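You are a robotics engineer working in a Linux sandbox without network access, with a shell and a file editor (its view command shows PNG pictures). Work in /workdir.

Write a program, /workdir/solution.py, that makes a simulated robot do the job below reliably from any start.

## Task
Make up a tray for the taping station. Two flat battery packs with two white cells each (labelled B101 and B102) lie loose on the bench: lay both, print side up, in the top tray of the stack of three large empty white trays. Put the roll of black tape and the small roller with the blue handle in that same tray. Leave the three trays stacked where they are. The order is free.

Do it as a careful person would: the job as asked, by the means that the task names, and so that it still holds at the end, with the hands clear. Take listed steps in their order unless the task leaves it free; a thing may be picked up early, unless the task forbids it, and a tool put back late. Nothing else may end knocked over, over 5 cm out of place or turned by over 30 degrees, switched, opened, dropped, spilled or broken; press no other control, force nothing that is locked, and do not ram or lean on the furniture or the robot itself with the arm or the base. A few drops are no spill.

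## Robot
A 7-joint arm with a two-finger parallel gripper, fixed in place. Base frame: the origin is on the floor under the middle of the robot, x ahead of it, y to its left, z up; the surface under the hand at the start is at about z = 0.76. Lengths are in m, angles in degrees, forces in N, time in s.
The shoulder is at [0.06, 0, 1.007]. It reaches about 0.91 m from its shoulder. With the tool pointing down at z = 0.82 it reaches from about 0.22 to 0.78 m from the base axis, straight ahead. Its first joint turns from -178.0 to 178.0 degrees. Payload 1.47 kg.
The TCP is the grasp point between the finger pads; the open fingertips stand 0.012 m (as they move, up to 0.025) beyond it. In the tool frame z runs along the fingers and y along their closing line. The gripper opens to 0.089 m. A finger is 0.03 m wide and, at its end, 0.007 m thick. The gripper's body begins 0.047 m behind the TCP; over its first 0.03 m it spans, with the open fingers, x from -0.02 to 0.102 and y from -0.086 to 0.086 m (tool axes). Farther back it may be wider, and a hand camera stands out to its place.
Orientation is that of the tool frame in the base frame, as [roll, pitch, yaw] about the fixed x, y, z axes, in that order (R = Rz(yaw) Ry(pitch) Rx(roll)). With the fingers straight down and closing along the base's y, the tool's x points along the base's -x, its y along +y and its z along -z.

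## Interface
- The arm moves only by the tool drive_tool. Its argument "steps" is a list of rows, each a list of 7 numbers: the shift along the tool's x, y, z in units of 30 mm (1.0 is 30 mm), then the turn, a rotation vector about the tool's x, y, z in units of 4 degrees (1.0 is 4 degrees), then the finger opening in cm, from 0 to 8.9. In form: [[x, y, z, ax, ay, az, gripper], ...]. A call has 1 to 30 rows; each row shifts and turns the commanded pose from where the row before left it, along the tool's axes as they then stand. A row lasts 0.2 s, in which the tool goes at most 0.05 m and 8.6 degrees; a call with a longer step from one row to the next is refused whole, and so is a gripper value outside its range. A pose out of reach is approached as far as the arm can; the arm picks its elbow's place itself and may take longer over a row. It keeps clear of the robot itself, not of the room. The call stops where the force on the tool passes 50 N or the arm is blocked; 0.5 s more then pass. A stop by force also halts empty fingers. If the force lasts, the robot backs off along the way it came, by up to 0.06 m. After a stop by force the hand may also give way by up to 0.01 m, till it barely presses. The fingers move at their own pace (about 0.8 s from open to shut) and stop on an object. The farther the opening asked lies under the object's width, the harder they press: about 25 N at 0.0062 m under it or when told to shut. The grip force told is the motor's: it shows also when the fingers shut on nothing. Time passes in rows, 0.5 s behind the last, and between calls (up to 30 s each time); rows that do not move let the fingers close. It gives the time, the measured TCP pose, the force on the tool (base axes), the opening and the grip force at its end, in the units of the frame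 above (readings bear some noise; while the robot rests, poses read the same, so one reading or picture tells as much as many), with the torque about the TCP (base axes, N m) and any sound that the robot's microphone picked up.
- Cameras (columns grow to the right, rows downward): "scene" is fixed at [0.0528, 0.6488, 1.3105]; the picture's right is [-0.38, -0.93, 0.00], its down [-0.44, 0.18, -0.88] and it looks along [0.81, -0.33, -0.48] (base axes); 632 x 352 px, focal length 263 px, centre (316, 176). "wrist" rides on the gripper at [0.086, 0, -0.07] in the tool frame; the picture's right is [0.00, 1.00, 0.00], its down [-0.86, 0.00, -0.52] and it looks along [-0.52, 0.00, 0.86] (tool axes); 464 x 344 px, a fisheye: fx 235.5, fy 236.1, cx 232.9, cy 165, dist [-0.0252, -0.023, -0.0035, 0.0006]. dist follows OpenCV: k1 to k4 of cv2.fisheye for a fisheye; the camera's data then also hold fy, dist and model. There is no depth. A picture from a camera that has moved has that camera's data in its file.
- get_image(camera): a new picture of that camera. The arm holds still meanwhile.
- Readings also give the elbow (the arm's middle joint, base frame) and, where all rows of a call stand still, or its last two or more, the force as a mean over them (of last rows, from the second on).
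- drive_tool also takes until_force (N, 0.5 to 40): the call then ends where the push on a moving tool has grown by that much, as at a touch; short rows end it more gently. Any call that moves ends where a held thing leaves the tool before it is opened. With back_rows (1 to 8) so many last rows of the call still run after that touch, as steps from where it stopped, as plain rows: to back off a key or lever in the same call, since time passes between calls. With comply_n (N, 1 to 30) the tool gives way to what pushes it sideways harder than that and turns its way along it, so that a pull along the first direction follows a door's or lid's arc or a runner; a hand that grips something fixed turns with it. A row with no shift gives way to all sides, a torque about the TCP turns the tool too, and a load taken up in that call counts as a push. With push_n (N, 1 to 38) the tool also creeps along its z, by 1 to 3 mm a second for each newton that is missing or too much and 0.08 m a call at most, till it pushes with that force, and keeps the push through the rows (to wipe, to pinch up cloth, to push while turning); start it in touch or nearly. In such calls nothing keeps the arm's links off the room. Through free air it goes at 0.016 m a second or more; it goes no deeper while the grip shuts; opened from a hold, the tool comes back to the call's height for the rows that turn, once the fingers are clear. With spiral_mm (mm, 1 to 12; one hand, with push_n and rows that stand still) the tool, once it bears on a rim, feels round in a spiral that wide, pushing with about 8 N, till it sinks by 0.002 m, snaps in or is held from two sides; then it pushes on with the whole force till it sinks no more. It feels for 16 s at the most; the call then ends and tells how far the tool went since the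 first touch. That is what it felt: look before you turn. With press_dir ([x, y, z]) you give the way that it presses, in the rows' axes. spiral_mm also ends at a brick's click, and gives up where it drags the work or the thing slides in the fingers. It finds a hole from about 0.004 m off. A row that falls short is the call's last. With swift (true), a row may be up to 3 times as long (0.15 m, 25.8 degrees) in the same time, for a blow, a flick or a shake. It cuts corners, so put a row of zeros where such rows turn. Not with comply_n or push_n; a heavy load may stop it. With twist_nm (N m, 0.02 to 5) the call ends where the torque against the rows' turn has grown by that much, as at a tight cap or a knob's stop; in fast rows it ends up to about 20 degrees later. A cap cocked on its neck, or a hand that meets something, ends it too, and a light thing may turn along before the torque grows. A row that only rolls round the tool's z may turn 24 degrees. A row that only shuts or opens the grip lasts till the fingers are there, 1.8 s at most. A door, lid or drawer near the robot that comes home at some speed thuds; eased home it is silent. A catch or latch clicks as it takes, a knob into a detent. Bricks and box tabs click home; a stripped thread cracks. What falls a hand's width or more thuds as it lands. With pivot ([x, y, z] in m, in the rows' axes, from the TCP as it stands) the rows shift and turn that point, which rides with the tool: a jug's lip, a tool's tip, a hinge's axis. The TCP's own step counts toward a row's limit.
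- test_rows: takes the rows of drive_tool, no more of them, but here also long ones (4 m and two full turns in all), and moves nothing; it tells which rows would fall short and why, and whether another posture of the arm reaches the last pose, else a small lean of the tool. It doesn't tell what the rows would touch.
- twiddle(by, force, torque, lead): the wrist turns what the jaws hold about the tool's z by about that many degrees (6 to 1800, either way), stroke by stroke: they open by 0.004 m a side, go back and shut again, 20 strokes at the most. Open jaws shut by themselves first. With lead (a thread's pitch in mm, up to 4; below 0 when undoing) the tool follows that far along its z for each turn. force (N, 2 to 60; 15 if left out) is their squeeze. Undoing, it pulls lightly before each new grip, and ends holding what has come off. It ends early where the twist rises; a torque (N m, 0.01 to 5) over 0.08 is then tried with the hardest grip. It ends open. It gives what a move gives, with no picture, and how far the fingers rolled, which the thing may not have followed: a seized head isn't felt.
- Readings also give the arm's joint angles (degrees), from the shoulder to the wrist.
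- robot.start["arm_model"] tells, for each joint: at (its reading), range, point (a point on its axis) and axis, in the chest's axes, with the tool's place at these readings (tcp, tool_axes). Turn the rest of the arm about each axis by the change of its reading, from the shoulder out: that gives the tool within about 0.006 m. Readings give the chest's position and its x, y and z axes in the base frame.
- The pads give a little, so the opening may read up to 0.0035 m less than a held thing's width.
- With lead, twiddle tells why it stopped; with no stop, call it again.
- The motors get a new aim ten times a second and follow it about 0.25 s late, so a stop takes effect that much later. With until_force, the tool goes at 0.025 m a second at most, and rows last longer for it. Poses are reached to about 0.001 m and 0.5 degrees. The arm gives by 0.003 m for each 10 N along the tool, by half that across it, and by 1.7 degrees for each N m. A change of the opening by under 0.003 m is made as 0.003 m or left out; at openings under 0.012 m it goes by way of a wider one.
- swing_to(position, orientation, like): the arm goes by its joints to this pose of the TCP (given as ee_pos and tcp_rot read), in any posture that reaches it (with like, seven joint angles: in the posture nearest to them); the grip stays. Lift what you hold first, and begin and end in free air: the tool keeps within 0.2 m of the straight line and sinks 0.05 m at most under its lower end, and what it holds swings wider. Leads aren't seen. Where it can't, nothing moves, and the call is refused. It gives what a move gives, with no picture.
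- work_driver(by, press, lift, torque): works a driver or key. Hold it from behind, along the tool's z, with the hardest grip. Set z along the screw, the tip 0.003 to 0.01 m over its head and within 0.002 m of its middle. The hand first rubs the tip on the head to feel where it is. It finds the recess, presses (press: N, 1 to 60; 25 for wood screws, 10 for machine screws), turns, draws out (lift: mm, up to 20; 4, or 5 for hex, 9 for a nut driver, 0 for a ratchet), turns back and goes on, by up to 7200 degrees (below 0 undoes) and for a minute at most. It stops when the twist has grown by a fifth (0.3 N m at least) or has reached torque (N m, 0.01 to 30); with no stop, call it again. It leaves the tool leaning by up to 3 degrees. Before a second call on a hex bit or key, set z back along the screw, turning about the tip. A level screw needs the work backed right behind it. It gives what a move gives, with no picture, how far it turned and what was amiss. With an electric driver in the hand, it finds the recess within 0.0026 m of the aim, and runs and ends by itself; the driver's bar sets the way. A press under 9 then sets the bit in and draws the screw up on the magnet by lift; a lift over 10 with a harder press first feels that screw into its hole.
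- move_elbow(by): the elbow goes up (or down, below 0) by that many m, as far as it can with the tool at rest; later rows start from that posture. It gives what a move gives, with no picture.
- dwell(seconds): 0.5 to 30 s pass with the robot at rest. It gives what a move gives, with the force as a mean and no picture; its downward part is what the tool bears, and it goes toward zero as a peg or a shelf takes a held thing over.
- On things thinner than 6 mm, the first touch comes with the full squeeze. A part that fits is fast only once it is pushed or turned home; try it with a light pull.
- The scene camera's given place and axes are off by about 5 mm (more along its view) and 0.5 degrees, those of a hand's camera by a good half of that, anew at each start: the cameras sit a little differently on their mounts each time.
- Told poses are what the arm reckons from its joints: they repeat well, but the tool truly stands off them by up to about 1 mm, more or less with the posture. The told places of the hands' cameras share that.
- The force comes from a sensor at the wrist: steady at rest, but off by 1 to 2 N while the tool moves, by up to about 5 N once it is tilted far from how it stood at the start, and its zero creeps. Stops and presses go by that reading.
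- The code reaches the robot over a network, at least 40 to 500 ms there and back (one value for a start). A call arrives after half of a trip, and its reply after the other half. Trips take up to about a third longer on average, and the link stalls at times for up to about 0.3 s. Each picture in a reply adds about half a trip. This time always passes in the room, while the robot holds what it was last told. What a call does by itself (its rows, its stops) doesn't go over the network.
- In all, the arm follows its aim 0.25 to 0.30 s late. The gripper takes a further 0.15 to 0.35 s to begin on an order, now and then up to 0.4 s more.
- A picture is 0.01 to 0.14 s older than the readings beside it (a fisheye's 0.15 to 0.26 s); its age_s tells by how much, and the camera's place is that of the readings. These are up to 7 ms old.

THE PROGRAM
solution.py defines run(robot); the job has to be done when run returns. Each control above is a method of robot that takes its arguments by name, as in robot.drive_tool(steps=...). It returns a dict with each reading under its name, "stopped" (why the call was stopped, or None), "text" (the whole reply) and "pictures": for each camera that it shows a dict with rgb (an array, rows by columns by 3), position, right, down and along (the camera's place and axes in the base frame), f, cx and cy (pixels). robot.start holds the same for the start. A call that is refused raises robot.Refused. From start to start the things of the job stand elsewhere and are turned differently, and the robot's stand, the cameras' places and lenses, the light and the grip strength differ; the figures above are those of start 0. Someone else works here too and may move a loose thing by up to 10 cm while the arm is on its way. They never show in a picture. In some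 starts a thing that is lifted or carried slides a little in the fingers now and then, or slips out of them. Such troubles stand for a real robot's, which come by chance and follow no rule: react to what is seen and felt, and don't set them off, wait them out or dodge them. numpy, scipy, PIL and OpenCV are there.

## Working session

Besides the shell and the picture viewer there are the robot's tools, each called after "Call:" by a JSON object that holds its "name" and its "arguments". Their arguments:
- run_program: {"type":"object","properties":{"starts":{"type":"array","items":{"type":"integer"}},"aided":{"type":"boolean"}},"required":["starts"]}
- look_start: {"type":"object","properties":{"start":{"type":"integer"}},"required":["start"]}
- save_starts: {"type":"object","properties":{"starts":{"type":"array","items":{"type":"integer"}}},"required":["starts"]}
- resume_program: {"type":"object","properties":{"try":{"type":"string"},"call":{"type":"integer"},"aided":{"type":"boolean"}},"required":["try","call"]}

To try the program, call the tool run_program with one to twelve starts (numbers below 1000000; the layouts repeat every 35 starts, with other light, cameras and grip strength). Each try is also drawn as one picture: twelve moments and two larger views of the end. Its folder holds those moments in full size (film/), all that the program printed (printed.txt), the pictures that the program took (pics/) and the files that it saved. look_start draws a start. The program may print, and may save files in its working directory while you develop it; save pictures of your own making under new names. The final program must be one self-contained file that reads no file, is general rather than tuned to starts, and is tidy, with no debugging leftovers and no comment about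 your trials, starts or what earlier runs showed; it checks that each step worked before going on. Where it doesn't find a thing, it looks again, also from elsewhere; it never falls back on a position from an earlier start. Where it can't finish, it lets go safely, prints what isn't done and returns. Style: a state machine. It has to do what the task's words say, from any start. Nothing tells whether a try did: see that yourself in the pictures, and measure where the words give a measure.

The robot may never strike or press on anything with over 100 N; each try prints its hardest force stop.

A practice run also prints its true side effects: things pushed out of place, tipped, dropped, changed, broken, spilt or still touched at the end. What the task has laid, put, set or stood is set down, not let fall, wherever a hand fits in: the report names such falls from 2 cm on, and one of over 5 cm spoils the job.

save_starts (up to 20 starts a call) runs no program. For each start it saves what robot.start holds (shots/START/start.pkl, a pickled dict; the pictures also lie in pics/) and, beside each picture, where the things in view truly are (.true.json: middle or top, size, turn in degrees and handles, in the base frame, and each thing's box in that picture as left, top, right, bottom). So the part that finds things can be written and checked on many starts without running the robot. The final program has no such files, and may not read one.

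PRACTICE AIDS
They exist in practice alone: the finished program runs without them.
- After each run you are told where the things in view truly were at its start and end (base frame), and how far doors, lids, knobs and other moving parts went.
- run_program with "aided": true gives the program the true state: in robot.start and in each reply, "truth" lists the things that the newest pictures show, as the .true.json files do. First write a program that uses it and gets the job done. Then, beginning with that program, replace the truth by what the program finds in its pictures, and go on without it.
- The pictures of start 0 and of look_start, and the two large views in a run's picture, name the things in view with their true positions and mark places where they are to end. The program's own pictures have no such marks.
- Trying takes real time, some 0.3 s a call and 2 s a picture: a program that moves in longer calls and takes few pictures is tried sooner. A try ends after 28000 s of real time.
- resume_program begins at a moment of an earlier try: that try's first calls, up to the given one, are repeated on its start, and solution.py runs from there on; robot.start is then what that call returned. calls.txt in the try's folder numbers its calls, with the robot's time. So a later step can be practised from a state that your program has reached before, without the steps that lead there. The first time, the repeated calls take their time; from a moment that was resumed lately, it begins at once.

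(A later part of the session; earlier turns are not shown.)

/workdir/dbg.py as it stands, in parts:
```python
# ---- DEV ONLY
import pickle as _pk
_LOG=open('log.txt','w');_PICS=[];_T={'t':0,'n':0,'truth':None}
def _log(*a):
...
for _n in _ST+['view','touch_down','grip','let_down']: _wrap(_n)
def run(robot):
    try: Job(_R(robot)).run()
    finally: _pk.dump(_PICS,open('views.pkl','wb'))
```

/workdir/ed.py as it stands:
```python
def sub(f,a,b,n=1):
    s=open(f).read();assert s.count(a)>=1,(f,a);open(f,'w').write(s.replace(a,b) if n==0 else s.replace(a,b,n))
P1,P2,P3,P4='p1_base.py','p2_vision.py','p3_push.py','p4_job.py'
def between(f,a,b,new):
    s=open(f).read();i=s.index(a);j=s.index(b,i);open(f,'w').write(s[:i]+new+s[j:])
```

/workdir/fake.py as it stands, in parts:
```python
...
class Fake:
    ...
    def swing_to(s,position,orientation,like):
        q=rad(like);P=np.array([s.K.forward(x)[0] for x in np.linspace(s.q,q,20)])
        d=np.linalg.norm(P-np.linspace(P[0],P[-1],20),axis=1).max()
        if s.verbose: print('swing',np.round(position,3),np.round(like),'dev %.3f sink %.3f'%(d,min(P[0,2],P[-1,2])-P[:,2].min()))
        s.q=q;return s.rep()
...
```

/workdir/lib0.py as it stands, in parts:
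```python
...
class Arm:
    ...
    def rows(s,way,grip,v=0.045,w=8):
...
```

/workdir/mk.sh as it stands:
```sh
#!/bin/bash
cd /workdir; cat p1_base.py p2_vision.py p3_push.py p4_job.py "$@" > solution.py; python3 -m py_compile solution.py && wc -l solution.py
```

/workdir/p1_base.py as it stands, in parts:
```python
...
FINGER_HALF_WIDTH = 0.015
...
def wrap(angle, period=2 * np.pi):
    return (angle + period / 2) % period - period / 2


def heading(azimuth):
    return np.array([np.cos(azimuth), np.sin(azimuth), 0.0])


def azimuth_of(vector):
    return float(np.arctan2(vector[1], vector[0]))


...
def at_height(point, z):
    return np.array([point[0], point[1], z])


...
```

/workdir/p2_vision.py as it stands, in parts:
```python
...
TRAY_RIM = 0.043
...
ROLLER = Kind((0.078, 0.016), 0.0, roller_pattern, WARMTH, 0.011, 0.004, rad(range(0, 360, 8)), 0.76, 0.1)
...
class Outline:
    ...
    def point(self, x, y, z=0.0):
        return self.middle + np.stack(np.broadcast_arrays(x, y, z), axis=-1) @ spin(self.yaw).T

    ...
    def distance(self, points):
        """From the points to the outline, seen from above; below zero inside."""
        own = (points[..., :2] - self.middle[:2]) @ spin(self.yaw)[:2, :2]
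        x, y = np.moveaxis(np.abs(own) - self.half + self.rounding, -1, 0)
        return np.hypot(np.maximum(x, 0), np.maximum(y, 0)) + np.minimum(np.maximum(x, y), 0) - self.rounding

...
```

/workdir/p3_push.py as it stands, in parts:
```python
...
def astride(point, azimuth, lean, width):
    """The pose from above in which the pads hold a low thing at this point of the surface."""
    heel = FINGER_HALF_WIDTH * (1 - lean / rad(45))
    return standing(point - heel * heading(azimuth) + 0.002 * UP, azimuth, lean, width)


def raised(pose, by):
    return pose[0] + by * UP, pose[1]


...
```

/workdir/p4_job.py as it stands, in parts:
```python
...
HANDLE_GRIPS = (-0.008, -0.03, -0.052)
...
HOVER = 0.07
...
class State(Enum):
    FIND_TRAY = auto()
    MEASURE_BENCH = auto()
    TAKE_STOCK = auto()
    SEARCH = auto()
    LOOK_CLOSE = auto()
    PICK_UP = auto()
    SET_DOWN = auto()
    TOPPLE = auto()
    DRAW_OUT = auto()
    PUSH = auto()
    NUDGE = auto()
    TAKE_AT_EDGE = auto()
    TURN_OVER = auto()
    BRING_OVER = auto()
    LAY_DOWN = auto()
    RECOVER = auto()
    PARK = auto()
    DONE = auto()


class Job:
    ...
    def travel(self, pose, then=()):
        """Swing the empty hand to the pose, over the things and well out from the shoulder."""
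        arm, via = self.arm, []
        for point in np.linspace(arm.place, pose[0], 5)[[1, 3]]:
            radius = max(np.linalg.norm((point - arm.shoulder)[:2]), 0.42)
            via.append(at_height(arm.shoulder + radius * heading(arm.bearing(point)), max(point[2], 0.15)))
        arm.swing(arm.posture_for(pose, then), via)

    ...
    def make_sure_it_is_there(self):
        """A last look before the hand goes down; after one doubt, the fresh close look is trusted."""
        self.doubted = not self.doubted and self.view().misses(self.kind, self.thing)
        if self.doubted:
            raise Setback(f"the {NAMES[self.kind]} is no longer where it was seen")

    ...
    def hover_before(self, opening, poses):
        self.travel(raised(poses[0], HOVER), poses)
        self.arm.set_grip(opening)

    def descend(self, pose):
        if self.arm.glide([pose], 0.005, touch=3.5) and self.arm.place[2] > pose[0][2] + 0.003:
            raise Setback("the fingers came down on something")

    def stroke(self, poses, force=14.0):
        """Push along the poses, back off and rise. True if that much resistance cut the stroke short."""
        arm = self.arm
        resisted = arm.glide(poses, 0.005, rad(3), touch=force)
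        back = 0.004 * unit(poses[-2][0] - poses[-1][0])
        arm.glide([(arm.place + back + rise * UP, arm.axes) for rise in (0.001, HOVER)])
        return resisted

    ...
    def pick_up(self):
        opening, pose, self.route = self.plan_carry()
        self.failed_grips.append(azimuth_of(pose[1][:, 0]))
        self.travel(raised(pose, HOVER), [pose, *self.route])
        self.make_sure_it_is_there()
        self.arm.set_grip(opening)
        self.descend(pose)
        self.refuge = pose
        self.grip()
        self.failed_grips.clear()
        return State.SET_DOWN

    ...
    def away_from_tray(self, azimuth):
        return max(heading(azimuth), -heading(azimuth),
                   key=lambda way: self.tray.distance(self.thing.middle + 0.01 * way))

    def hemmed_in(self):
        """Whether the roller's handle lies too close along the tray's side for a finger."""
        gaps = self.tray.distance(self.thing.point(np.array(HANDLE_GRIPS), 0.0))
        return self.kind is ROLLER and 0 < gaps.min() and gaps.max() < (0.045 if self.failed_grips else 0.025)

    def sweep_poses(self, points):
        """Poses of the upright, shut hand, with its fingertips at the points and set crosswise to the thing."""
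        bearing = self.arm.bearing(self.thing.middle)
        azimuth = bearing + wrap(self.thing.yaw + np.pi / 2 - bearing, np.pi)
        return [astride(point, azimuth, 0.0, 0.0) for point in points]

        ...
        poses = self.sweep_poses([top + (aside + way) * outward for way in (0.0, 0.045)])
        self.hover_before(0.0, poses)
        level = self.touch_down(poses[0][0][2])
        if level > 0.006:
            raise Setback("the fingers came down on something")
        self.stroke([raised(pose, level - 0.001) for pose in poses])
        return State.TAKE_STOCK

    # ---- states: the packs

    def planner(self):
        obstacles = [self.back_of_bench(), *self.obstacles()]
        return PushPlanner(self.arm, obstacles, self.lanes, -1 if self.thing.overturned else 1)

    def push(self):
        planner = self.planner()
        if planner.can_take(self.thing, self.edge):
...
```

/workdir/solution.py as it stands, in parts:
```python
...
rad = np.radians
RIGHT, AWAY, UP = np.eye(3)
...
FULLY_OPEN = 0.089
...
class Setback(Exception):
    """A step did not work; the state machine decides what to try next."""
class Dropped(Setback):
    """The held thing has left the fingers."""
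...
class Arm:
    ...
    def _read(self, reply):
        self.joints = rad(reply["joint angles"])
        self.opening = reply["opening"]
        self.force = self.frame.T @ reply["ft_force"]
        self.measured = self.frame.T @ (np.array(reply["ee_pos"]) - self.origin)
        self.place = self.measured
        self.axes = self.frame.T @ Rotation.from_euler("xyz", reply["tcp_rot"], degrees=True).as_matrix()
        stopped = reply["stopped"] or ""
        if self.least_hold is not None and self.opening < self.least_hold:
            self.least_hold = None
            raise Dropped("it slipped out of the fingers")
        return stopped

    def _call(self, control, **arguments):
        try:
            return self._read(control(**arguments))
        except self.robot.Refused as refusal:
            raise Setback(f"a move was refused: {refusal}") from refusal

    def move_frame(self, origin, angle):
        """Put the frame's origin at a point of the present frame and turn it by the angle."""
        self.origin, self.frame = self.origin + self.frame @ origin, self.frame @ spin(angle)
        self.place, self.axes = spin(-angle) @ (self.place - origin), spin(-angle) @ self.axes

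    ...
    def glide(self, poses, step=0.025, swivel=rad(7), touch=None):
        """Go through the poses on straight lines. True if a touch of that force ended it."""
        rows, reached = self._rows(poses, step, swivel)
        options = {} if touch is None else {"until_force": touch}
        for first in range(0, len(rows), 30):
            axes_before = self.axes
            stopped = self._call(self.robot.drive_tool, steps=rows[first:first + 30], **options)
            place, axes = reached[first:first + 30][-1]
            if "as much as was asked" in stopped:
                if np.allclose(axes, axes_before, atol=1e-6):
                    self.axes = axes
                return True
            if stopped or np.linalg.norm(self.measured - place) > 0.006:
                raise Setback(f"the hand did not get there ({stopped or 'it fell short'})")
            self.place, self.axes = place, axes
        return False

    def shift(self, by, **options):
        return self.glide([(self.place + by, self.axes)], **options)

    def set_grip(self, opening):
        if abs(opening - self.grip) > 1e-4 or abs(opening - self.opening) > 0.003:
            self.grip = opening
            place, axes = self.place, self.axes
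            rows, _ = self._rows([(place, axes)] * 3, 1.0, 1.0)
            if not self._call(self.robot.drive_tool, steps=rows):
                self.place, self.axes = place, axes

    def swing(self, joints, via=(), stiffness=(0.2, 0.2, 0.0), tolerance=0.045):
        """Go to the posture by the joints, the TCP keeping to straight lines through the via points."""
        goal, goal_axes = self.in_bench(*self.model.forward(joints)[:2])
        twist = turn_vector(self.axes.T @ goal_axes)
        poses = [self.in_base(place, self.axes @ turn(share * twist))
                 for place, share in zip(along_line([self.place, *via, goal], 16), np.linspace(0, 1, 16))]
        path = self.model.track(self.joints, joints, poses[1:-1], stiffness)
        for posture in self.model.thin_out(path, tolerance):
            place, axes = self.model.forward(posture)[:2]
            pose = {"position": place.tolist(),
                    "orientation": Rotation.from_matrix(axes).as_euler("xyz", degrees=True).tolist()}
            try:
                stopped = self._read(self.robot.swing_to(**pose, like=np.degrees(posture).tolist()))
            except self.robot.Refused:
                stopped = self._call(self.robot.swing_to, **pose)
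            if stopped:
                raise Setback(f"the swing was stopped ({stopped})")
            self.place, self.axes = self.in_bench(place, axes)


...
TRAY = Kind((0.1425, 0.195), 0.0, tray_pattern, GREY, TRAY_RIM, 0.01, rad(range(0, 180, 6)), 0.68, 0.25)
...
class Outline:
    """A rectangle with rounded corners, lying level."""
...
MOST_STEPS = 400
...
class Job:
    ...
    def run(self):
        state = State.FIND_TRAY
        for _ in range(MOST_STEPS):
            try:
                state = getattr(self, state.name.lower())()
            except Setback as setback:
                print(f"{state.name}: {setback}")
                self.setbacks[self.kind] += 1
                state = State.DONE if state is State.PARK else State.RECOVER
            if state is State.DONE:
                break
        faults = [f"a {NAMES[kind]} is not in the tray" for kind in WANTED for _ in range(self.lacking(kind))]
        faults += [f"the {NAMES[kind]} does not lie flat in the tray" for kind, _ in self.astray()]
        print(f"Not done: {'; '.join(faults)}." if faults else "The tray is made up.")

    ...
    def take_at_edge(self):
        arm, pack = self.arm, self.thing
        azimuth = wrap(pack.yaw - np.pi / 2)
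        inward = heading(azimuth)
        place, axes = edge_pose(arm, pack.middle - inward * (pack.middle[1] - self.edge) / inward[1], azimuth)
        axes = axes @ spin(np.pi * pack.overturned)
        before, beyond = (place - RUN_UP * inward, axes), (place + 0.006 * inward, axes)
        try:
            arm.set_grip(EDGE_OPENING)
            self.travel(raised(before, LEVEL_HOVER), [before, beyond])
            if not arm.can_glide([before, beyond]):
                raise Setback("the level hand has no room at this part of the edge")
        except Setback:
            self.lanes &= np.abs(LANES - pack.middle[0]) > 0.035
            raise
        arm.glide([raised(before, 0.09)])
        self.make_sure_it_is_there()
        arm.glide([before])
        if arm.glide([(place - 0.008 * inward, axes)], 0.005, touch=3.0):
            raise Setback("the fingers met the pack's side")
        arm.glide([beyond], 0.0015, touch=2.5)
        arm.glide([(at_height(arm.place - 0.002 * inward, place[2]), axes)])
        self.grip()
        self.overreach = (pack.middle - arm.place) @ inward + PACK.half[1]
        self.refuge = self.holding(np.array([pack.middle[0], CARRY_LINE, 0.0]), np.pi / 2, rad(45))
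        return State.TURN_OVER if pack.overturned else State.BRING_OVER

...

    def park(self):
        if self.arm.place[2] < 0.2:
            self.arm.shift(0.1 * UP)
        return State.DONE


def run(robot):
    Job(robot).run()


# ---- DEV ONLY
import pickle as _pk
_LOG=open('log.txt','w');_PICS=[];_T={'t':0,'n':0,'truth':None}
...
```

```bash
cd /workdir && cat p3_push.py
```

```text
# ---------------------------------------------------------------- planning

SPARE_REACH = 0.01
LEANS = rad([0, 15, 30, 45])
UTMOST_LEANS = rad([55, 65])
OVERHANG = 0.032
EDGE_OPENING = 0.03
RUN_UP = 0.06
LEVEL_HOVER = 0.17
RAKE_OPENING = 0.06
LANDING_GAP = 0.012
LANE_PITCH = 0.02
LANES = LANE_PITCH * np.arange(-35, 36)


def standing(foot, azimuth, lean, opening):
    """The pose from above in which the fingertips' lowest edge is at the foot."""
    axes = from_above(azimuth, lean)
    return foot - axes @ [-FINGER_HALF_WIDTH, 0.0, tip_length(opening)], axes


def astride(point, azimuth, lean, width):
    """The pose from above in which the pads hold a low thing at this point of the surface."""
    heel = FINGER_HALF_WIDTH * (1 - lean / rad(45))
    return standing(point - heel * heading(azimuth) + 0.002 * UP, azimuth, lean, width)


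def raised(pose, by):
    return pose[0] + by * UP, pose[1]


def finger_marks(point, azimuth, opening):
    """Points that outline both fingers, seen from above."""
    return np.array([point + x * heading(azimuth) + side * (opening / 2 + y) * heading(azimuth + np.pi / 2)
                     for x, y in [(-0.015, 0.007), (0.0, 0.014), (0.015, 0.007)] for side in (1, -1)])


def edge_pose(arm, point, azimuth):
    """The level pose with the fingertips at a point of the bench's edge, the camera outward."""
    axes = from_side(azimuth, 0.0, 1 if point[0] < arm.shoulder[0] else -1)
    return at_height(point, PACK.height / 2) - tip_length(EDGE_OPENING) * axes[:, 2], axes


def open_lanes(arm):
    """For each lane to the edge, whether the level hand gets to its end beside the robot's stand."""
    middle, axes = arm.in_bench(STAND_MIDDLE, np.eye(3))
    stand = Outline(middle, azimuth_of(axes[:, 0]), STAND_HALF)

    def is_open(u):
        before, there = (edge_pose(arm, np.array([u, v, 0.0]), np.pi / 2) for v in (-RUN_UP, 0.0))
        return (stand.distance(np.linspace(before[0], before[0] - 0.32 * AWAY, 7)).min() > 0.08
                and arm.spare_reach(*there) > 2 * SPARE_REACH
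                and all(arm.postures(*raised(before, height)) for height in (0.0, LEVEL_HOVER)))

    return np.array([abs(u) > TRAY.half[0] + PACK.half[0] + 0.05 and is_open(u) for u in LANES])


def as_point(number):
    return np.stack([number.real, number.imag, np.zeros(np.shape(number))], axis=-1)


class PushPlanner:
    """Finds strokes that bring a pack over the edge, lead first. Places and turns are complex numbers."""

    GYRATION = 0.085
    SLANT = rad(10)
    LENGTHS = 0.015 * np.arange(11)
    SCATTER = 0.25
    SQUARE = rad(8)
    FAR_LEAN = rad(45)
    PITCH = 0.005
    BEAM = 100

    def __init__(self, arm, obstacles, lanes, lead_end=1):
        self.arm = arm
        self.shoulder = complex(*arm.shoulder[:2])
        u, v = lattice((1.2, 0.5), self.PITCH)
        self.corner = complex(u[0, 0], v[0, 0])
        self.room_map = clearance(as_point(u + 1j * v), obstacles)
        self.upright_reach, self.leaning_reach = self._reach(0.0), self._reach(self.FAR_LEAN)
        self.lane_gaps = LANE_PITCH * np.where(lanes, 1 - ndimage.distance_transform_edt(lanes),
                                               ndimage.distance_transform_edt(~lanes))
        long, short = PACK.half
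        contacts = [(x - 1j * short, 1j) for x in (-0.074, -0.04, 0.0, 0.04, 0.074)]
        contacts += [(lead_end * x + 1j * short, -1j) for x in (-0.074, -0.04, 0.0, 0.04)]
        contacts += [(side * long + 1j * y, -side) for side in (1, -1) for y in (-0.027, 0.0, 0.027)]
        strokes = [(*contact, slant) for contact in contacts for slant in (0.0, self.SLANT, -self.SLANT)]
        contact, self.normal, slant = np.array(strokes).T[..., None]
        force = self.normal * np.exp(1j * slant)
        rate = (contact.conj() * force).imag / self.GYRATION ** 2
        travel = self.LENGTHS / np.abs(force + 1j * rate * contact)
        self.slants = np.abs(slant[:, 0])
        self.turns = np.exp(1j * rate * travel)
        self.shifts = force * travel * np.exp(0.5j * rate * travel) * np.sinc(rate * travel / (2 * np.pi))
        self.fingers = self.shifts + self.turns * (contact - FINGER_THICKNESS * self.normal)
        self.fingers[:, :1] -= LANDING_GAP * self.normal
        border = Outline(np.zeros(3), 0.0, PACK.half).border() @ [1, 1j, 0]
        self.border = np.append(border, np.add(LEAD_MIDDLE, LEAD_HALF) @ [lead_end, 1j])

    def _reach(self, lean):
        under = at_height(self.arm.shoulder, 0.0)
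        return max(radius for radius in np.arange(0.4, 1.0, 0.01)
                   if self.arm.spare_reach(*standing(under + radius * RIGHT, 0.0, lean, 0.0)) > SPARE_REACH)

    def _room(self, places):
        cell = (places - self.corner) / self.PITCH + 0.5 + 0.5j
        rows, columns = self.room_map.shape
        return self.room_map[np.clip(cell.imag.astype(int), 0, rows - 1), np.clip(cell.real.astype(int), 0, columns - 1)]

    def _borders(self, places, turns):
        return places[..., None] + turns[..., None] * self.border

    def _pack_room(self, places, turns):
        return self._room(self._borders(places, turns)).min(axis=-1)

    def _off_lane(self, places):
        """How far the places are from an open lane; below zero among the open lanes."""
        return np.interp(places.real, LANES, self.lane_gaps)

    def _lined_up(self, places, turns, slack=0.0):
        """Whether one straight pull with two fingers brings the pack over the edge from there."""
        landing = places + 1j * (PACK.half[1] + LANDING_GAP)
        good = (np.abs(np.angle(-turns)) < self.SQUARE) & (self._off_lane(places) < slack)
        good &= places.imag > PACK.half[1] - OVERHANG
        for i in np.flatnonzero(good):
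            lane = np.linspace(places[i], places[i].real + 0.02j, 5)
            good[i] = (self._pack_room(lane, np.full(5, turns[i])).min() > 0.015 - slack
                       and self._room(landing[i] + np.array([0.045, -0.045]) + [[0], [0.03j]]).min() > 0.012 - slack
                       and self._rake_lean(landing[i], slack) is not None)
        return good

    def _rake_lean(self, landing, slack):
        for lean in LEANS:
            pose = standing(as_point(landing), np.pi / 2, lean, RAKE_OPENING)
            if self.arm.spare_reach(*pose) > 2 * SPARE_REACH - slack:
                return lean
        return None

    def can_take(self, pack, edge):
        overhang = edge - pack.point(0.0, PACK.half[1])[1]
        return (overhang > OVERHANG - 0.007 and abs(wrap(pack.yaw - np.pi)) < 1.3 * self.SQUARE
                and self._off_lane(complex(*pack.middle[:2])) < 0.02)

    def next_stroke(self, pack, edge):
        """The next stroke's opening, its poses from the landing on, and where it should leave the pack."""
        place, facing = np.array([complex(*pack.middle[:2])]), np.exp([1j * pack.yaw])
        if self._lined_up(place, facing, slack=0.01)[0]:
            landing = place[0] + 1j * (PACK.half[1] + LANDING_GAP)
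            lean = self._rake_lean(landing, 0.01)
            end = landing.real + 1j * (edge - OVERHANG + 2 * PACK.half[1] + 0.002 * np.tan(lean))
            poses = [standing(as_point(foot), np.pi / 2, lean, RAKE_OPENING) for foot in (landing, end)]
            return RAKE_OPENING, poses, Outline(as_point(end - 1j * PACK.half[1]), np.pi, PACK.half)
        for margin in (0.015, 0.003):
            stroke = self._search(place, facing, margin)
            if stroke is not None:
                after = Outline(as_point(place[0] + facing[0] * self.shifts[tuple(stroke)]),
                                pack.yaw + np.angle(self.turns[tuple(stroke)]), PACK.half)
                return 0.0, self._poses(place[0], facing[0], *stroke), after
        raise Setback("no way to push the pack to the edge")

    def nudge(self, pack, trespass, jammed):
        """The stroke, on a side that rests on the tray's walls, that best gets the pack off them: its way, its poses.

        trespass tells for points how far they lie beyond the foot of those walls; jammed lists ways that failed."""
        place, facing = complex(*pack.middle[:2]), np.exp(1j * pack.yaw)
        corners = self._borders(place + facing * self.shifts, facing * self.turns)[..., :-1]
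        fingers = place + facing * self.fingers
        costs = np.linalg.norm(np.maximum(trespass(as_point(corners)) + 0.012, 0), axis=-1)
        costs += 0.002 * np.arange(costs.shape[1]) + 0.03 * self.slants[:, None]
        costs += sum(0.03 * (np.abs(self.fingers[:, 2:3] - way) < 0.04) for way in jammed)
        usable = trespass(as_point(fingers[:, :1])) > LANDING_GAP + FINGER_THICKNESS - 0.006
        costs = np.where(usable & (np.abs(fingers - self.shoulder) < self.leaning_reach), costs, np.inf)[:, 1:6]
        if np.isinf(costs.min()):
            raise Setback("no way to push the pack off the tray's walls")
        contact, length = np.unravel_index(costs.argmin(), costs.shape)
        return self.fingers[contact, 2], self._poses(place, facing, contact, length + 1)

    def _poses(self, place, facing, contact, length):
        feet = as_point(place + facing * self.fingers[contact, :length + 1])
        bearing = self.arm.bearing(feet.mean(axis=0))
        if np.abs(feet @ [1, 1j, 0] - self.shoulder).max() > self.upright_reach:
            # A leaning face tends to ride up on the pack: lean least to pull and most to push away.
            outward = unit(feet[1] - feet[0]) @ heading(bearing)
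            body_is_free = self._room((feet - 0.06 * heading(bearing)) @ [1, 1j, 0]).min() > 0.09
            for lean in rad([10, 20, 30, 37, 45] if outward < -0.3 else [52 if outward > 0.6 and body_is_free else 45]):
                poses = [standing(foot, bearing, lean, 0.0) for foot in feet]
                if min(self.arm.spare_reach(*pose) for pose in poses) > SPARE_REACH:
                    break
            return poses
        along = np.unwrap(np.angle(1j * facing * self.normal[contact] * self.turns[contact, :length + 1]))
        along += wrap(along.mean() - bearing, np.pi) + bearing - along.mean()
        return [standing(foot - FINGER_HALF_WIDTH * heading(azimuth), azimuth, 0.0, 0.0)
                for foot, azimuth in zip(feet, along)]

    def _search(self, places, turns, margin):
        """Beam search over strokes; gives the contact and the length of the best plan's first one."""
        costs, firsts = np.zeros(1), None
        for _ in range(9):
            start, facing = places[:, None, None], turns[:, None, None]
            places, turns = start + facing * self.shifts, facing * self.turns
            fingers = start + facing * self.fingers
            across = 1j * FINGER_HALF_WIDTH * turns * self.normal
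            room, radius = self._pack_room(places, turns), np.abs(fingers - self.shoulder)
            good = room > np.minimum(margin, room[..., :1] - self.PITCH / 2)
            good &= places.imag - self.SCATTER * self.LENGTHS > np.minimum(0.03, start.imag - 0.005)
            good &= np.minimum(self._room(fingers + across), self._room(fingers - across)) > margin + 0.008
            good &= radius < self.leaning_reach
            good = np.logical_and.accumulate(good, axis=-1)
            good[..., 0] = False
            parent, contact, length = np.nonzero(good)
            leaning = np.maximum.accumulate(radius, axis=-1)[good] > self.upright_reach
            places, turns = places[good], turns[good]
            costs = (costs[parent] + 0.03 * length + 0.3 * leaning + self.slants[contact]
                     + 0.3 * (fingers[parent, contact, 0].imag < 0.015) + 10 * np.maximum(0.03 - room[good], 0)
                     + 10 * np.maximum(0.005 - self._borders(places, turns).imag.min(axis=-1), 0))
            firsts = np.column_stack([contact, length]) if firsts is None else firsts[parent]
            askew = np.abs(np.angle(-turns))
            order = np.argsort(costs + 2 * askew + 12 * np.maximum(self._off_lane(places) + 0.015, 0)
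                               + 6 * np.maximum(np.abs(places + 0.06j - self.shoulder) - self.upright_reach, 0))
            cells = np.column_stack([places.real / 0.02, places.imag / 0.02, np.angle(-turns) / 0.15]).round()
            kept = order[np.sort(np.unique(cells[order], axis=0, return_index=True)[1])]
            places, turns, costs, firsts = places[kept], turns[kept], costs[kept], firsts[kept]
            done = self._lined_up(places, turns)
            if done.any():
                return firsts[done.argmax()]
            if not len(kept):
                break
            places, turns = places[:self.BEAM], turns[:self.BEAM]
        return None
```

```bash
cd /workdir && cat > e_.py <<'EOF'
from ed import *
between(P4,'    def sweep_poses(self, points):','    # ---- states: the packs','''    def shove(self, points, facing):
        """Push with the shut, upright fingers along the points, their broad side facing that way."""
        self.setbacks[self.kind] += 1
        self.failed_grips.clear()
        bearing = self.arm.bearing(self.thing.middle)
        azimuth = bearing + wrap(azimuth_of(facing) + np.pi / 2 - bearing, np.pi)
        poses = [astride(point, azimuth, 0.0, 0.0) for point in points]
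        self.hover_before(0.0, poses)
        self.descend(poses[0])
        self.stroke(poses)

    def topple(self):
        """Tip an upended roll over, away from the tray."""
        outward = self.away_from_tray(self.thing.yaw)
        self.shove([at_height(self.thing.middle + way * outward, TRAY_RIM + 0.004) for way in (-0.05, 0.05)], outward)
        return State.TAKE_STOCK

    def make_room(self):
        """Push the end of the roller's handle slantwise out from the tray."""
        along, outward = heading(self.thing.yaw), self.away_from_tray(self.thing.yaw + np.pi / 2)
        end = at_height(self.thing.point(-0.08, 0.0), 0.001)
        end += max(FINGER_HALF_WIDTH + 0.005 - self.tray.distance(end), 0.0) * outward
        self.shove([end - 0.02 * along, end, end + 0.045 * along + 0.035 * outward], along + 0.4 * outward)
        return State.TAKE_STOCK

''')
sub(P4,'DRAW_OUT','MAKE_ROOM',0)
EOF
python3 e_.py; ./mk.sh dbg.py slip2.py
```

```text
1686 solution.py
```

Call:
{"name": "run_program", "arguments": {"starts": [37,38], "aided": true}}

```text
start 37: the program ran to its end; ended at 143 s after 75 calls; force stops 0; side effects: none; picture: runs/035_start37/film.png
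truly, at the start (base frame, m): plain battery pack middle [0.543, 0.39, 0.763], turned 81.0 degrees; large tray middle [0.715, -0.045, 0.794], turned -90.0 degrees; plain battery pack middle [0.589, -0.505, 0.763], turned -147.0 degrees; insulating tape middle [0.671, 0.318, 0.769], turned -68.0 degrees; tape roller middle [0.529, -0.303, 0.769], turned 118.0 degrees; roller wheel middle [0.499, -0.245, 0.772], turned to -0.0 degrees (shut 0.0, open 360.0); laid tape strip middle [0.566, -0.566, 0.766], turned -147.0 degrees
truly, at the end (base frame, m): plain battery pack middle [0.543, 0.39, 0.763], turned 81.0 degrees; large tray middle [0.715, -0.045, 0.794], turned -90.0 degrees; plain battery pack middle [0.589, -0.505, 0.763], turned -147.0 degrees; insulating tape middle [0.757, -0.12, 0.798], turned -96.0 degrees; tape roller middle [0.621, -0.144, 0.798], turned 180.0 degrees; roller wheel middle [0.556, -0.144, 0.801], turned to 91.3 degrees (shut 0.0, open 360.0); large battery tray middle [0.715, -0.045, 0.781], turned -90.0 degrees; large battery tray middle [0.715, -0.045, 0.768], turned -90.0 degrees; tape strip middle [0.732, -0.222, 0.761], turned -89.0 degrees; tape strip middle [0.75, -0.221, 0.761], turned -89.0 degrees; tape strip middle [0.768, -0.221, 0.761], turned -89.0 degrees; tape strip middle [0.786, -0.22, 0.761], turned -89.0 degrees; tape strip middle [0.804, -0.22, 0.761], turned -89.0 degrees; tape strip middle [0.822, -0.219, 0.761], turned -89.0 degrees; tape strip middle [0.734, -0.292, 0.761], turned -89.0 degrees
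truly, parts that move: roller wheel turns from 0 (shut) to 360 (open) degrees: -0 at the start, -0 to 91.8 on the way, 91.3 at the end; lead of pack b one zero one turns from 0 (shut) to 90 (open) degrees: -0.9 at the start, -0.9 to -0.9 on the way, -0.9 at the end; left margin of the tape sheet turns from 0 (shut) to 90 (open) degrees: -0 at the start, -0 to -0 on the way, -0 at the end; lead of pack b one zero two turns from 0 (shut) to 90 (open) degrees: -0.9 at the start, -0.9 to -0.9 on the way, -0.9 at the end; lead of pack b one zero seven turns from 0 (shut) to 90 (open) degrees: -0.4 at the start, -0.4 to -0.4 on the way, -0.4 at the end; left margin of the part-used tape sheet turns from 0 (shut) to 90 (open) degrees: -0 at the start, -0 to -0 on the way, -0 at the end; right margin of the tape sheet turns from 0 (shut) to 90 (open) degrees: -0 at the start, -0 to -0 on the way, -0 at the end
SET_DOWN: forced
The tray is made up.

start 38: the program ran to its end; ended at 249 s after 140 calls; force stops 0; side effects: none; picture: runs/035_start38/film.png
truly, at the start (base frame, m): plain battery pack middle [0.531, 0.371, 0.763], turned -170.0 degrees; large tray middle [0.715, -0.045, 0.794], turned -90.0 degrees; plain battery pack middle [0.579, -0.549, 0.763], turned 11.0 degrees; insulating tape middle [0.586, 0.196, 0.769], turned 167.0 degrees; tape roller middle [0.632, -0.39, 0.769], turned -90.0 degrees; tape strip middle [0.732, -0.222, 0.761], turned -89.0 degrees; large battery tray middle [0.715, -0.045, 0.781], turned -90.0 degrees; tape strip middle [0.734, -0.292, 0.761], turned -89.0 degrees; tape strip middle [0.75, -0.221, 0.761], turned -89.0 degrees; large battery tray middle [0.715, -0.045, 0.768], turned -90.0 degrees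; tape strip middle [0.752, -0.292, 0.761], turned -89.0 degrees; tape strip middle [0.768, -0.221, 0.761], turned -89.0 degrees; roller wheel middle [0.632, -0.455, 0.773], turned to -0.3 degrees (shut 0.0, open 360.0); tape strip middle [0.77, -0.291, 0.761], turned -89.0 degrees; tape strip middle [0.786, -0.22, 0.761], turned -89.0 degrees; tape strip middle [0.788, -0.291, 0.761], turned -89.0 degrees
truly, at the end (base frame, m): plain battery pack middle [0.531, 0.371, 0.763], turned -170.0 degrees; large tray middle [0.715, -0.045, 0.794], turned -90.0 degrees; plain battery pack middle [0.579, -0.549, 0.763], turned 11.0 degrees; insulating tape middle [0.757, -0.119, 0.798], turned 147.0 degrees; tape roller middle [0.618, -0.141, 0.798], turned 179.0 degrees; roller wheel middle [0.553, -0.141, 0.801], turned to 376.5 degrees (shut 0.0, open 360.0); large battery tray middle [0.715, -0.045, 0.781], turned -90.0 degrees; large battery tray middle [0.715, -0.045, 0.768], turned -90.0 degrees; tape strip middle [0.732, -0.222, 0.761], turned -89.0 degrees; tape strip middle [0.75, -0.221, 0.761], turned -89.0 degrees; tape strip middle [0.768, -0.221, 0.761], turned -89.0 degrees; tape strip middle [0.786, -0.22, 0.761], turned -89.0 degrees; tape strip middle [0.804, -0.22, 0.761], turned -89.0 degrees; tape strip middle [0.822, -0.219, 0.761], turned -89.0 degrees; tape strip middle [0.734, -0.292, 0.761], turned -89.0 degrees
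truly, parts that move: roller wheel turns from 0 (shut) to 360 (open) degrees: -0.3 at the start, -5.9 to 376.7 on the way, 376.5 at the end; lead of pack b one zero two turns from 0 (shut) to 90 (open) degrees: -0.9 at the start, -0.9 to -0.9 on the way, -0.9 at the end; right margin of the tape sheet turns from 0 (shut) to 90 (open) degrees: -0 at the start, -0 to -0 on the way, -0 at the end; lead of pack b one zero one turns from 0 (shut) to 90 (open) degrees: -1.2 at the start, -1.2 to -1.2 on the way, -1.2 at the end; left margin of the tape sheet turns from 0 (shut) to 90 (open) degrees: -0 at the start, -0 to -0 on the way, -0 at the end; tester power switch turns from 0 (shut) to 90 (open) degrees: 0 at the start, 0 to 0 on the way, 0 at the end; tester mode dial turns from 0 (shut) to 90 (open) degrees: 0 at the start, 0 to 0 on the way, 0 at the end
SET_DOWN: forced
PICK_UP: the fingers came down on something
PICK_UP: the roller is no longer where it was seen
The tray is made up.
```

```bash
cd /workdir && for s in 37 38; do echo == $s; grep -n "roller\|MAKE\|PICK_UP\|early\|stop" runs/035_start$s/log.txt | cut -c1-160 | head -30; done
```

```text
== 37
7:[12 18s]   true roller(260,76,-152d z9 t0)
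8:[12 18s] PICK_UP
10:[20 36s]   early -0.0
15:[34 62s]   true tray(2,263,-0d z34 t0) roller(182,77,-66d z9 t0)
20:[41 74s] PICK_UP
23:[48 94s]   early 0.0005
26:[54 102s]   true tray(2,263,-0d z34 t0) tape(77,304,-6d z38 t0) roller(182,77,-66d z9 t0)
30:[61 113s]   true roller(182,77,-66d z9 t0)
31:[61 113s] PICK_UP
34:[69 134s]   early -0.001
36:[75 143s]   seen (1,263,-0d) roller(99,169,-89d) roll of tape(75,304,-1d)
37:[75 143s]   true tray(2,263,-0d z34 t0) tape(77,304,-6d z38 t0) roller(101,168,-90d z38 t0)
== 38
7:[11 15s]   true roller(348,179,-0d z9 t1)
8:[11 15s] PICK_UP
10:[19 32s]   early 0.0003
15:[33 60s]   true tray(3,263,-0d z34 t0) tape(-239,134,-103d z9 t0) roller(156,144,-88d z9 t0)
17:[35 62s]   true roller(156,144,-88d z9 t0)
18:[35 62s] MAKE_ROOM
21:[43 80s]   true tray(3,263,-0d z34 t0) tape(-239,134,-103d z9 t0) roller(159,123,-93d z9 t0)
26:[50 90s] PICK_UP
29:[57 106s]   early 0.0006
32:[63 115s]   true tray(3,263,-0d z34 t0) tape(77,305,-123d z38 t0) roller(159,123,-93d z9 t0)
34:[65 118s]   true roller(159,123,-93d z9 t0)
35:[65 118s] MAKE_ROOM
38:[73 136s]   true tray(3,263,-0d z34 t0) tape(77,305,-123d z38 t0) roller(159,82,-102d z9 t0)
42:[82 146s]   true roller(159,82,-102d z9 t0)
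43:[82 146s] PICK_UP
48:[90 158s]   true tray(3,263,-0d z34 t0) tape(77,305,-123d z38 t0) roller(159,82,-102d z9 t0)
52:[94 162s]   true roller(159,82,-102d z9 t0)
53:[94 162s] MAKE_ROOM
56:[102 181s]   true tray(3,263,-0d z34 t0) tape(77,305,-123d z38 t0) roller(150,39,-121d z9 t9)
60:[106 185s]   true roller(150,39,-121d z9 t9)
61:[106 185s] PICK_UP
62:[108 188s]   SETBACK the roller is no longer where it was seen [-23.0, 18.0, -2.0, 113.0, 1.0, 49.0, 5.0] [0.177, 0.0848, 0.0972]
66:[111 191s]   true tray(3,263,-0d z34 t0) tape(77,305,-123d z38 t0) roller(150,39,-121d z9 t9)
70:[115 196s]   true roller(150,39,-121d z9 t9)
71:[115 196s] MAKE_ROOM
74:[123 217s]   true tray(3,263,-0d z34 t0) tape(77,305,-123d z38 t0) roller(128,4,-145d z9 t9)
78:[127 222s]   true roller(128,4,-145d z9 t9)
79:[127 222s] PICK_UP
82:[134 239s]   early -0.0002
84:[140 249s]   seen (1,263,-0d) roller(96,166,-89d) roll of tape(74,304,-0d)
```

```bash
cd /workdir && cat > e_.py <<'EOF'
from ed import *
between(P4,'    def hemmed_in(self):','    def shove(self','''    def hemmed_in(self):
        """Whether the roller's handle lies too close along the tray's side, with bench ahead to roll it on."""
        gaps = self.tray.distance(self.thing.point(np.array(HANDLE_GRIPS), 0.0))
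        return (self.kind is ROLLER and 0 < gaps.min() and gaps.max() < (0.045 if self.failed_grips else 0.027)
                and self.thing.point(0.045, 0.0)[1] > 0.03)

''')
sub(P4,'''        self.failed_grips.append(azimuth_of(pose[1][:, 0]))
        self.travel(raised(pose, HOVER), [pose, *self.route])
        self.make_sure_it_is_there()
''','''        self.travel(raised(pose, HOVER), [pose, *self.route])
        self.make_sure_it_is_there()
        self.failed_grips.append(azimuth_of(pose[1][:, 0]))
''')
EOF
python3 e_.py; ./mk.sh; awk 'length>120{print FILENAME":"FNR": "$0}' p1_base.py p2_vision.py p3_push.py p4_job.py; python3 -m pyflakes solution.py 2>&1 | head; python3 - <<'EOF'
import re,ast
s=open('solution.py').read()
t=ast.parse(s)
names=set()
for n in ast.walk(t):
    if isinstance(n,(ast.FunctionDef,ast.ClassDef)): names.add(n.name)
    if isinstance(n,ast.Name) and isinstance(n.ctx,ast.Store): names.add(n.id)
    if isinstance(n,ast.Attribute) and isinstance(n.ctx,ast.Store): names.add(n.attr)
    if isinstance(n,ast.alias): names.add(n.asname or n.name)
    if isinstance(n,ast.arg): names.add(n.arg)
print([n for n in sorted(names) if len(re.findall(r'\b'+n+r'\b',s))<2])
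loads={n.attr for n in ast.walk(t) if isinstance(n,ast.Attribute) and isinstance(n.ctx,ast.Load)}
print({n.attr for n in ast.walk(t) if isinstance(n,ast.Attribute) and isinstance(n.ctx,ast.Store)}-loads)
EOF
grep -n "Dropped" solution.py
```

```text
1589 solution.py
p2_vision.py:245:                 outlines.append(Outline(points[0, 0] + pitch * at_height(middle, 0.0), rad(angle), pitch * np.array(size) / 2))
p2_vision.py:320:         fit = least_squares(lambda offset: inward @ offset + gaps, np.zeros(3), loss="soft_l1", f_scale=3e-4, gtol=1e-14)
p3_push.py:110:         return self.room_map[np.clip(cell.imag.astype(int), 0, rows - 1), np.clip(cell.real.astype(int), 0, columns - 1)]
p4_job.py:175:             self.tray = Outline(tray.middle, azimuth - np.pi / 2 + wrap(tray.yaw - azimuth + np.pi / 2, np.pi), TRAY.half)
python3.13: No module named pyflakes
['bring_over', 'find_tray', 'lay_down', 'look_close', 'make_room', 'measure_bench', 'park', 'pick_up', 'recover', 'set_down', 'take_at_edge', 'take_stock', 'topple', 'turn_over']
{'force'}
39:class Dropped(Setback):
267:            raise Dropped("it slipped out of the fingers")
```

```bash
cd /workdir && cat > e_.py <<'EOF'
from ed import *
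sub(P1,'''class Dropped(Setback):
    """The held thing has left the fingers."""


''','')
sub(P1,'raise Dropped(','raise Setback(')
sub(P1,'''        self.force = self.frame.T @ reply["ft_force"]
''','')
sub(P1,'''        stopped = reply["stopped"] or ""
        if self.least_hold''','''        if self.least_hold''')
sub(P1,'''out of the fingers")
        return stopped
''','''out of the fingers")
        return reply["stopped"] or ""
''')
sub('dbg.py',"import pickle as _pk","import pickle as _pk\nDropped=Setback")
sub(P2,'''                outlines.append(Outline(points[0, 0] + pitch * at_height(middle, 0.0), rad(angle), pitch * np.array(size) / 2))
''','''                middle = points[0, 0] + pitch * at_height(middle, 0.0)
                outlines.append(Outline(middle, rad(angle), pitch * np.array(size) / 2))
''')
sub(P2,'''np.zeros(3), loss="soft_l1", f_scale=3e-4, gtol=1e-14)''','''np.zeros(3),
                            loss="soft_l1", f_scale=3e-4, gtol=1e-14)''')
sub(P3,'''np.clip(cell.imag.astype(int), 0, rows - 1), np.clip(''','''np.clip(cell.imag.astype(int), 0, rows - 1),
                             np.clip(''')
sub(P4,'''            self.tray = Outline(tray.middle, azimuth - np.pi / 2 + wrap(tray.yaw - azimuth + np.pi / 2, np.pi), TRAY.half)
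''','''            expected = azimuth - np.pi / 2
            self.tray = Outline(tray.middle, expected + wrap(tray.yaw - expected, np.pi), TRAY.half)
''')
between(P4,'''        state = State.FIND_TRAY
''','''        faults = [f"a ''','''        state, steps = State.FIND_TRAY, 0
        while state is not State.DONE:
            steps += 1
            if steps > MOST_STEPS and state in (State.TAKE_STOCK, State.LOOK_CLOSE):
                state = State.PARK
            try:
                state = getattr(self, state.name.lower())()
            except (Setback, self.robot.Refused) as setback:
                print(f"{state.name}: {setback}")
                self.setbacks[self.kind] += 1
                state = State.DONE if state is State.PARK else State.RECOVER
''')
between(P4,'    def park(self):','''

def run(robot)''','''    def park(self):
        """Set down on the spot what could not be put back, and raise the hand."""
        arm = self.arm
        if arm.least_hold is not None:
            arm.least_hold = None
            arm.glide([(at_height(arm.place, 0.0), arm.axes)], 0.005, touch=2.5)
            arm.set_grip(min(arm.opening + 0.02, FULLY_OPEN))
            arm.shift(-0.05 * arm.axes[:, 2], step=0.005)
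        if arm.place[2] < 0.2:
            arm.shift(0.1 * UP)
        return State.DONE
''')
between(P1,'    def _call(self','    def move_frame','')
sub(P1,'self._call(self.robot.drive_tool, steps=rows[first:first + 30], **options)','self._read(self.robot.drive_tool(steps=rows[first:first + 30], **options))')
sub(P1,'self._call(self.robot.drive_tool, steps=rows)','self._read(self.robot.drive_tool(steps=rows))')
sub(P1,'self._call(self.robot.swing_to, **pose)','self._read(self.robot.swing_to(**pose))')
sub(P4,'''        except Setback:
            self.lanes''','''        except (Setback, self.robot.Refused):
            self.lanes''')
EOF
python3 e_.py; ./mk.sh; grep -n "_call\|\.force" solution.py; awk 'length>120' solution.py
```

```text
1589 solution.py
```

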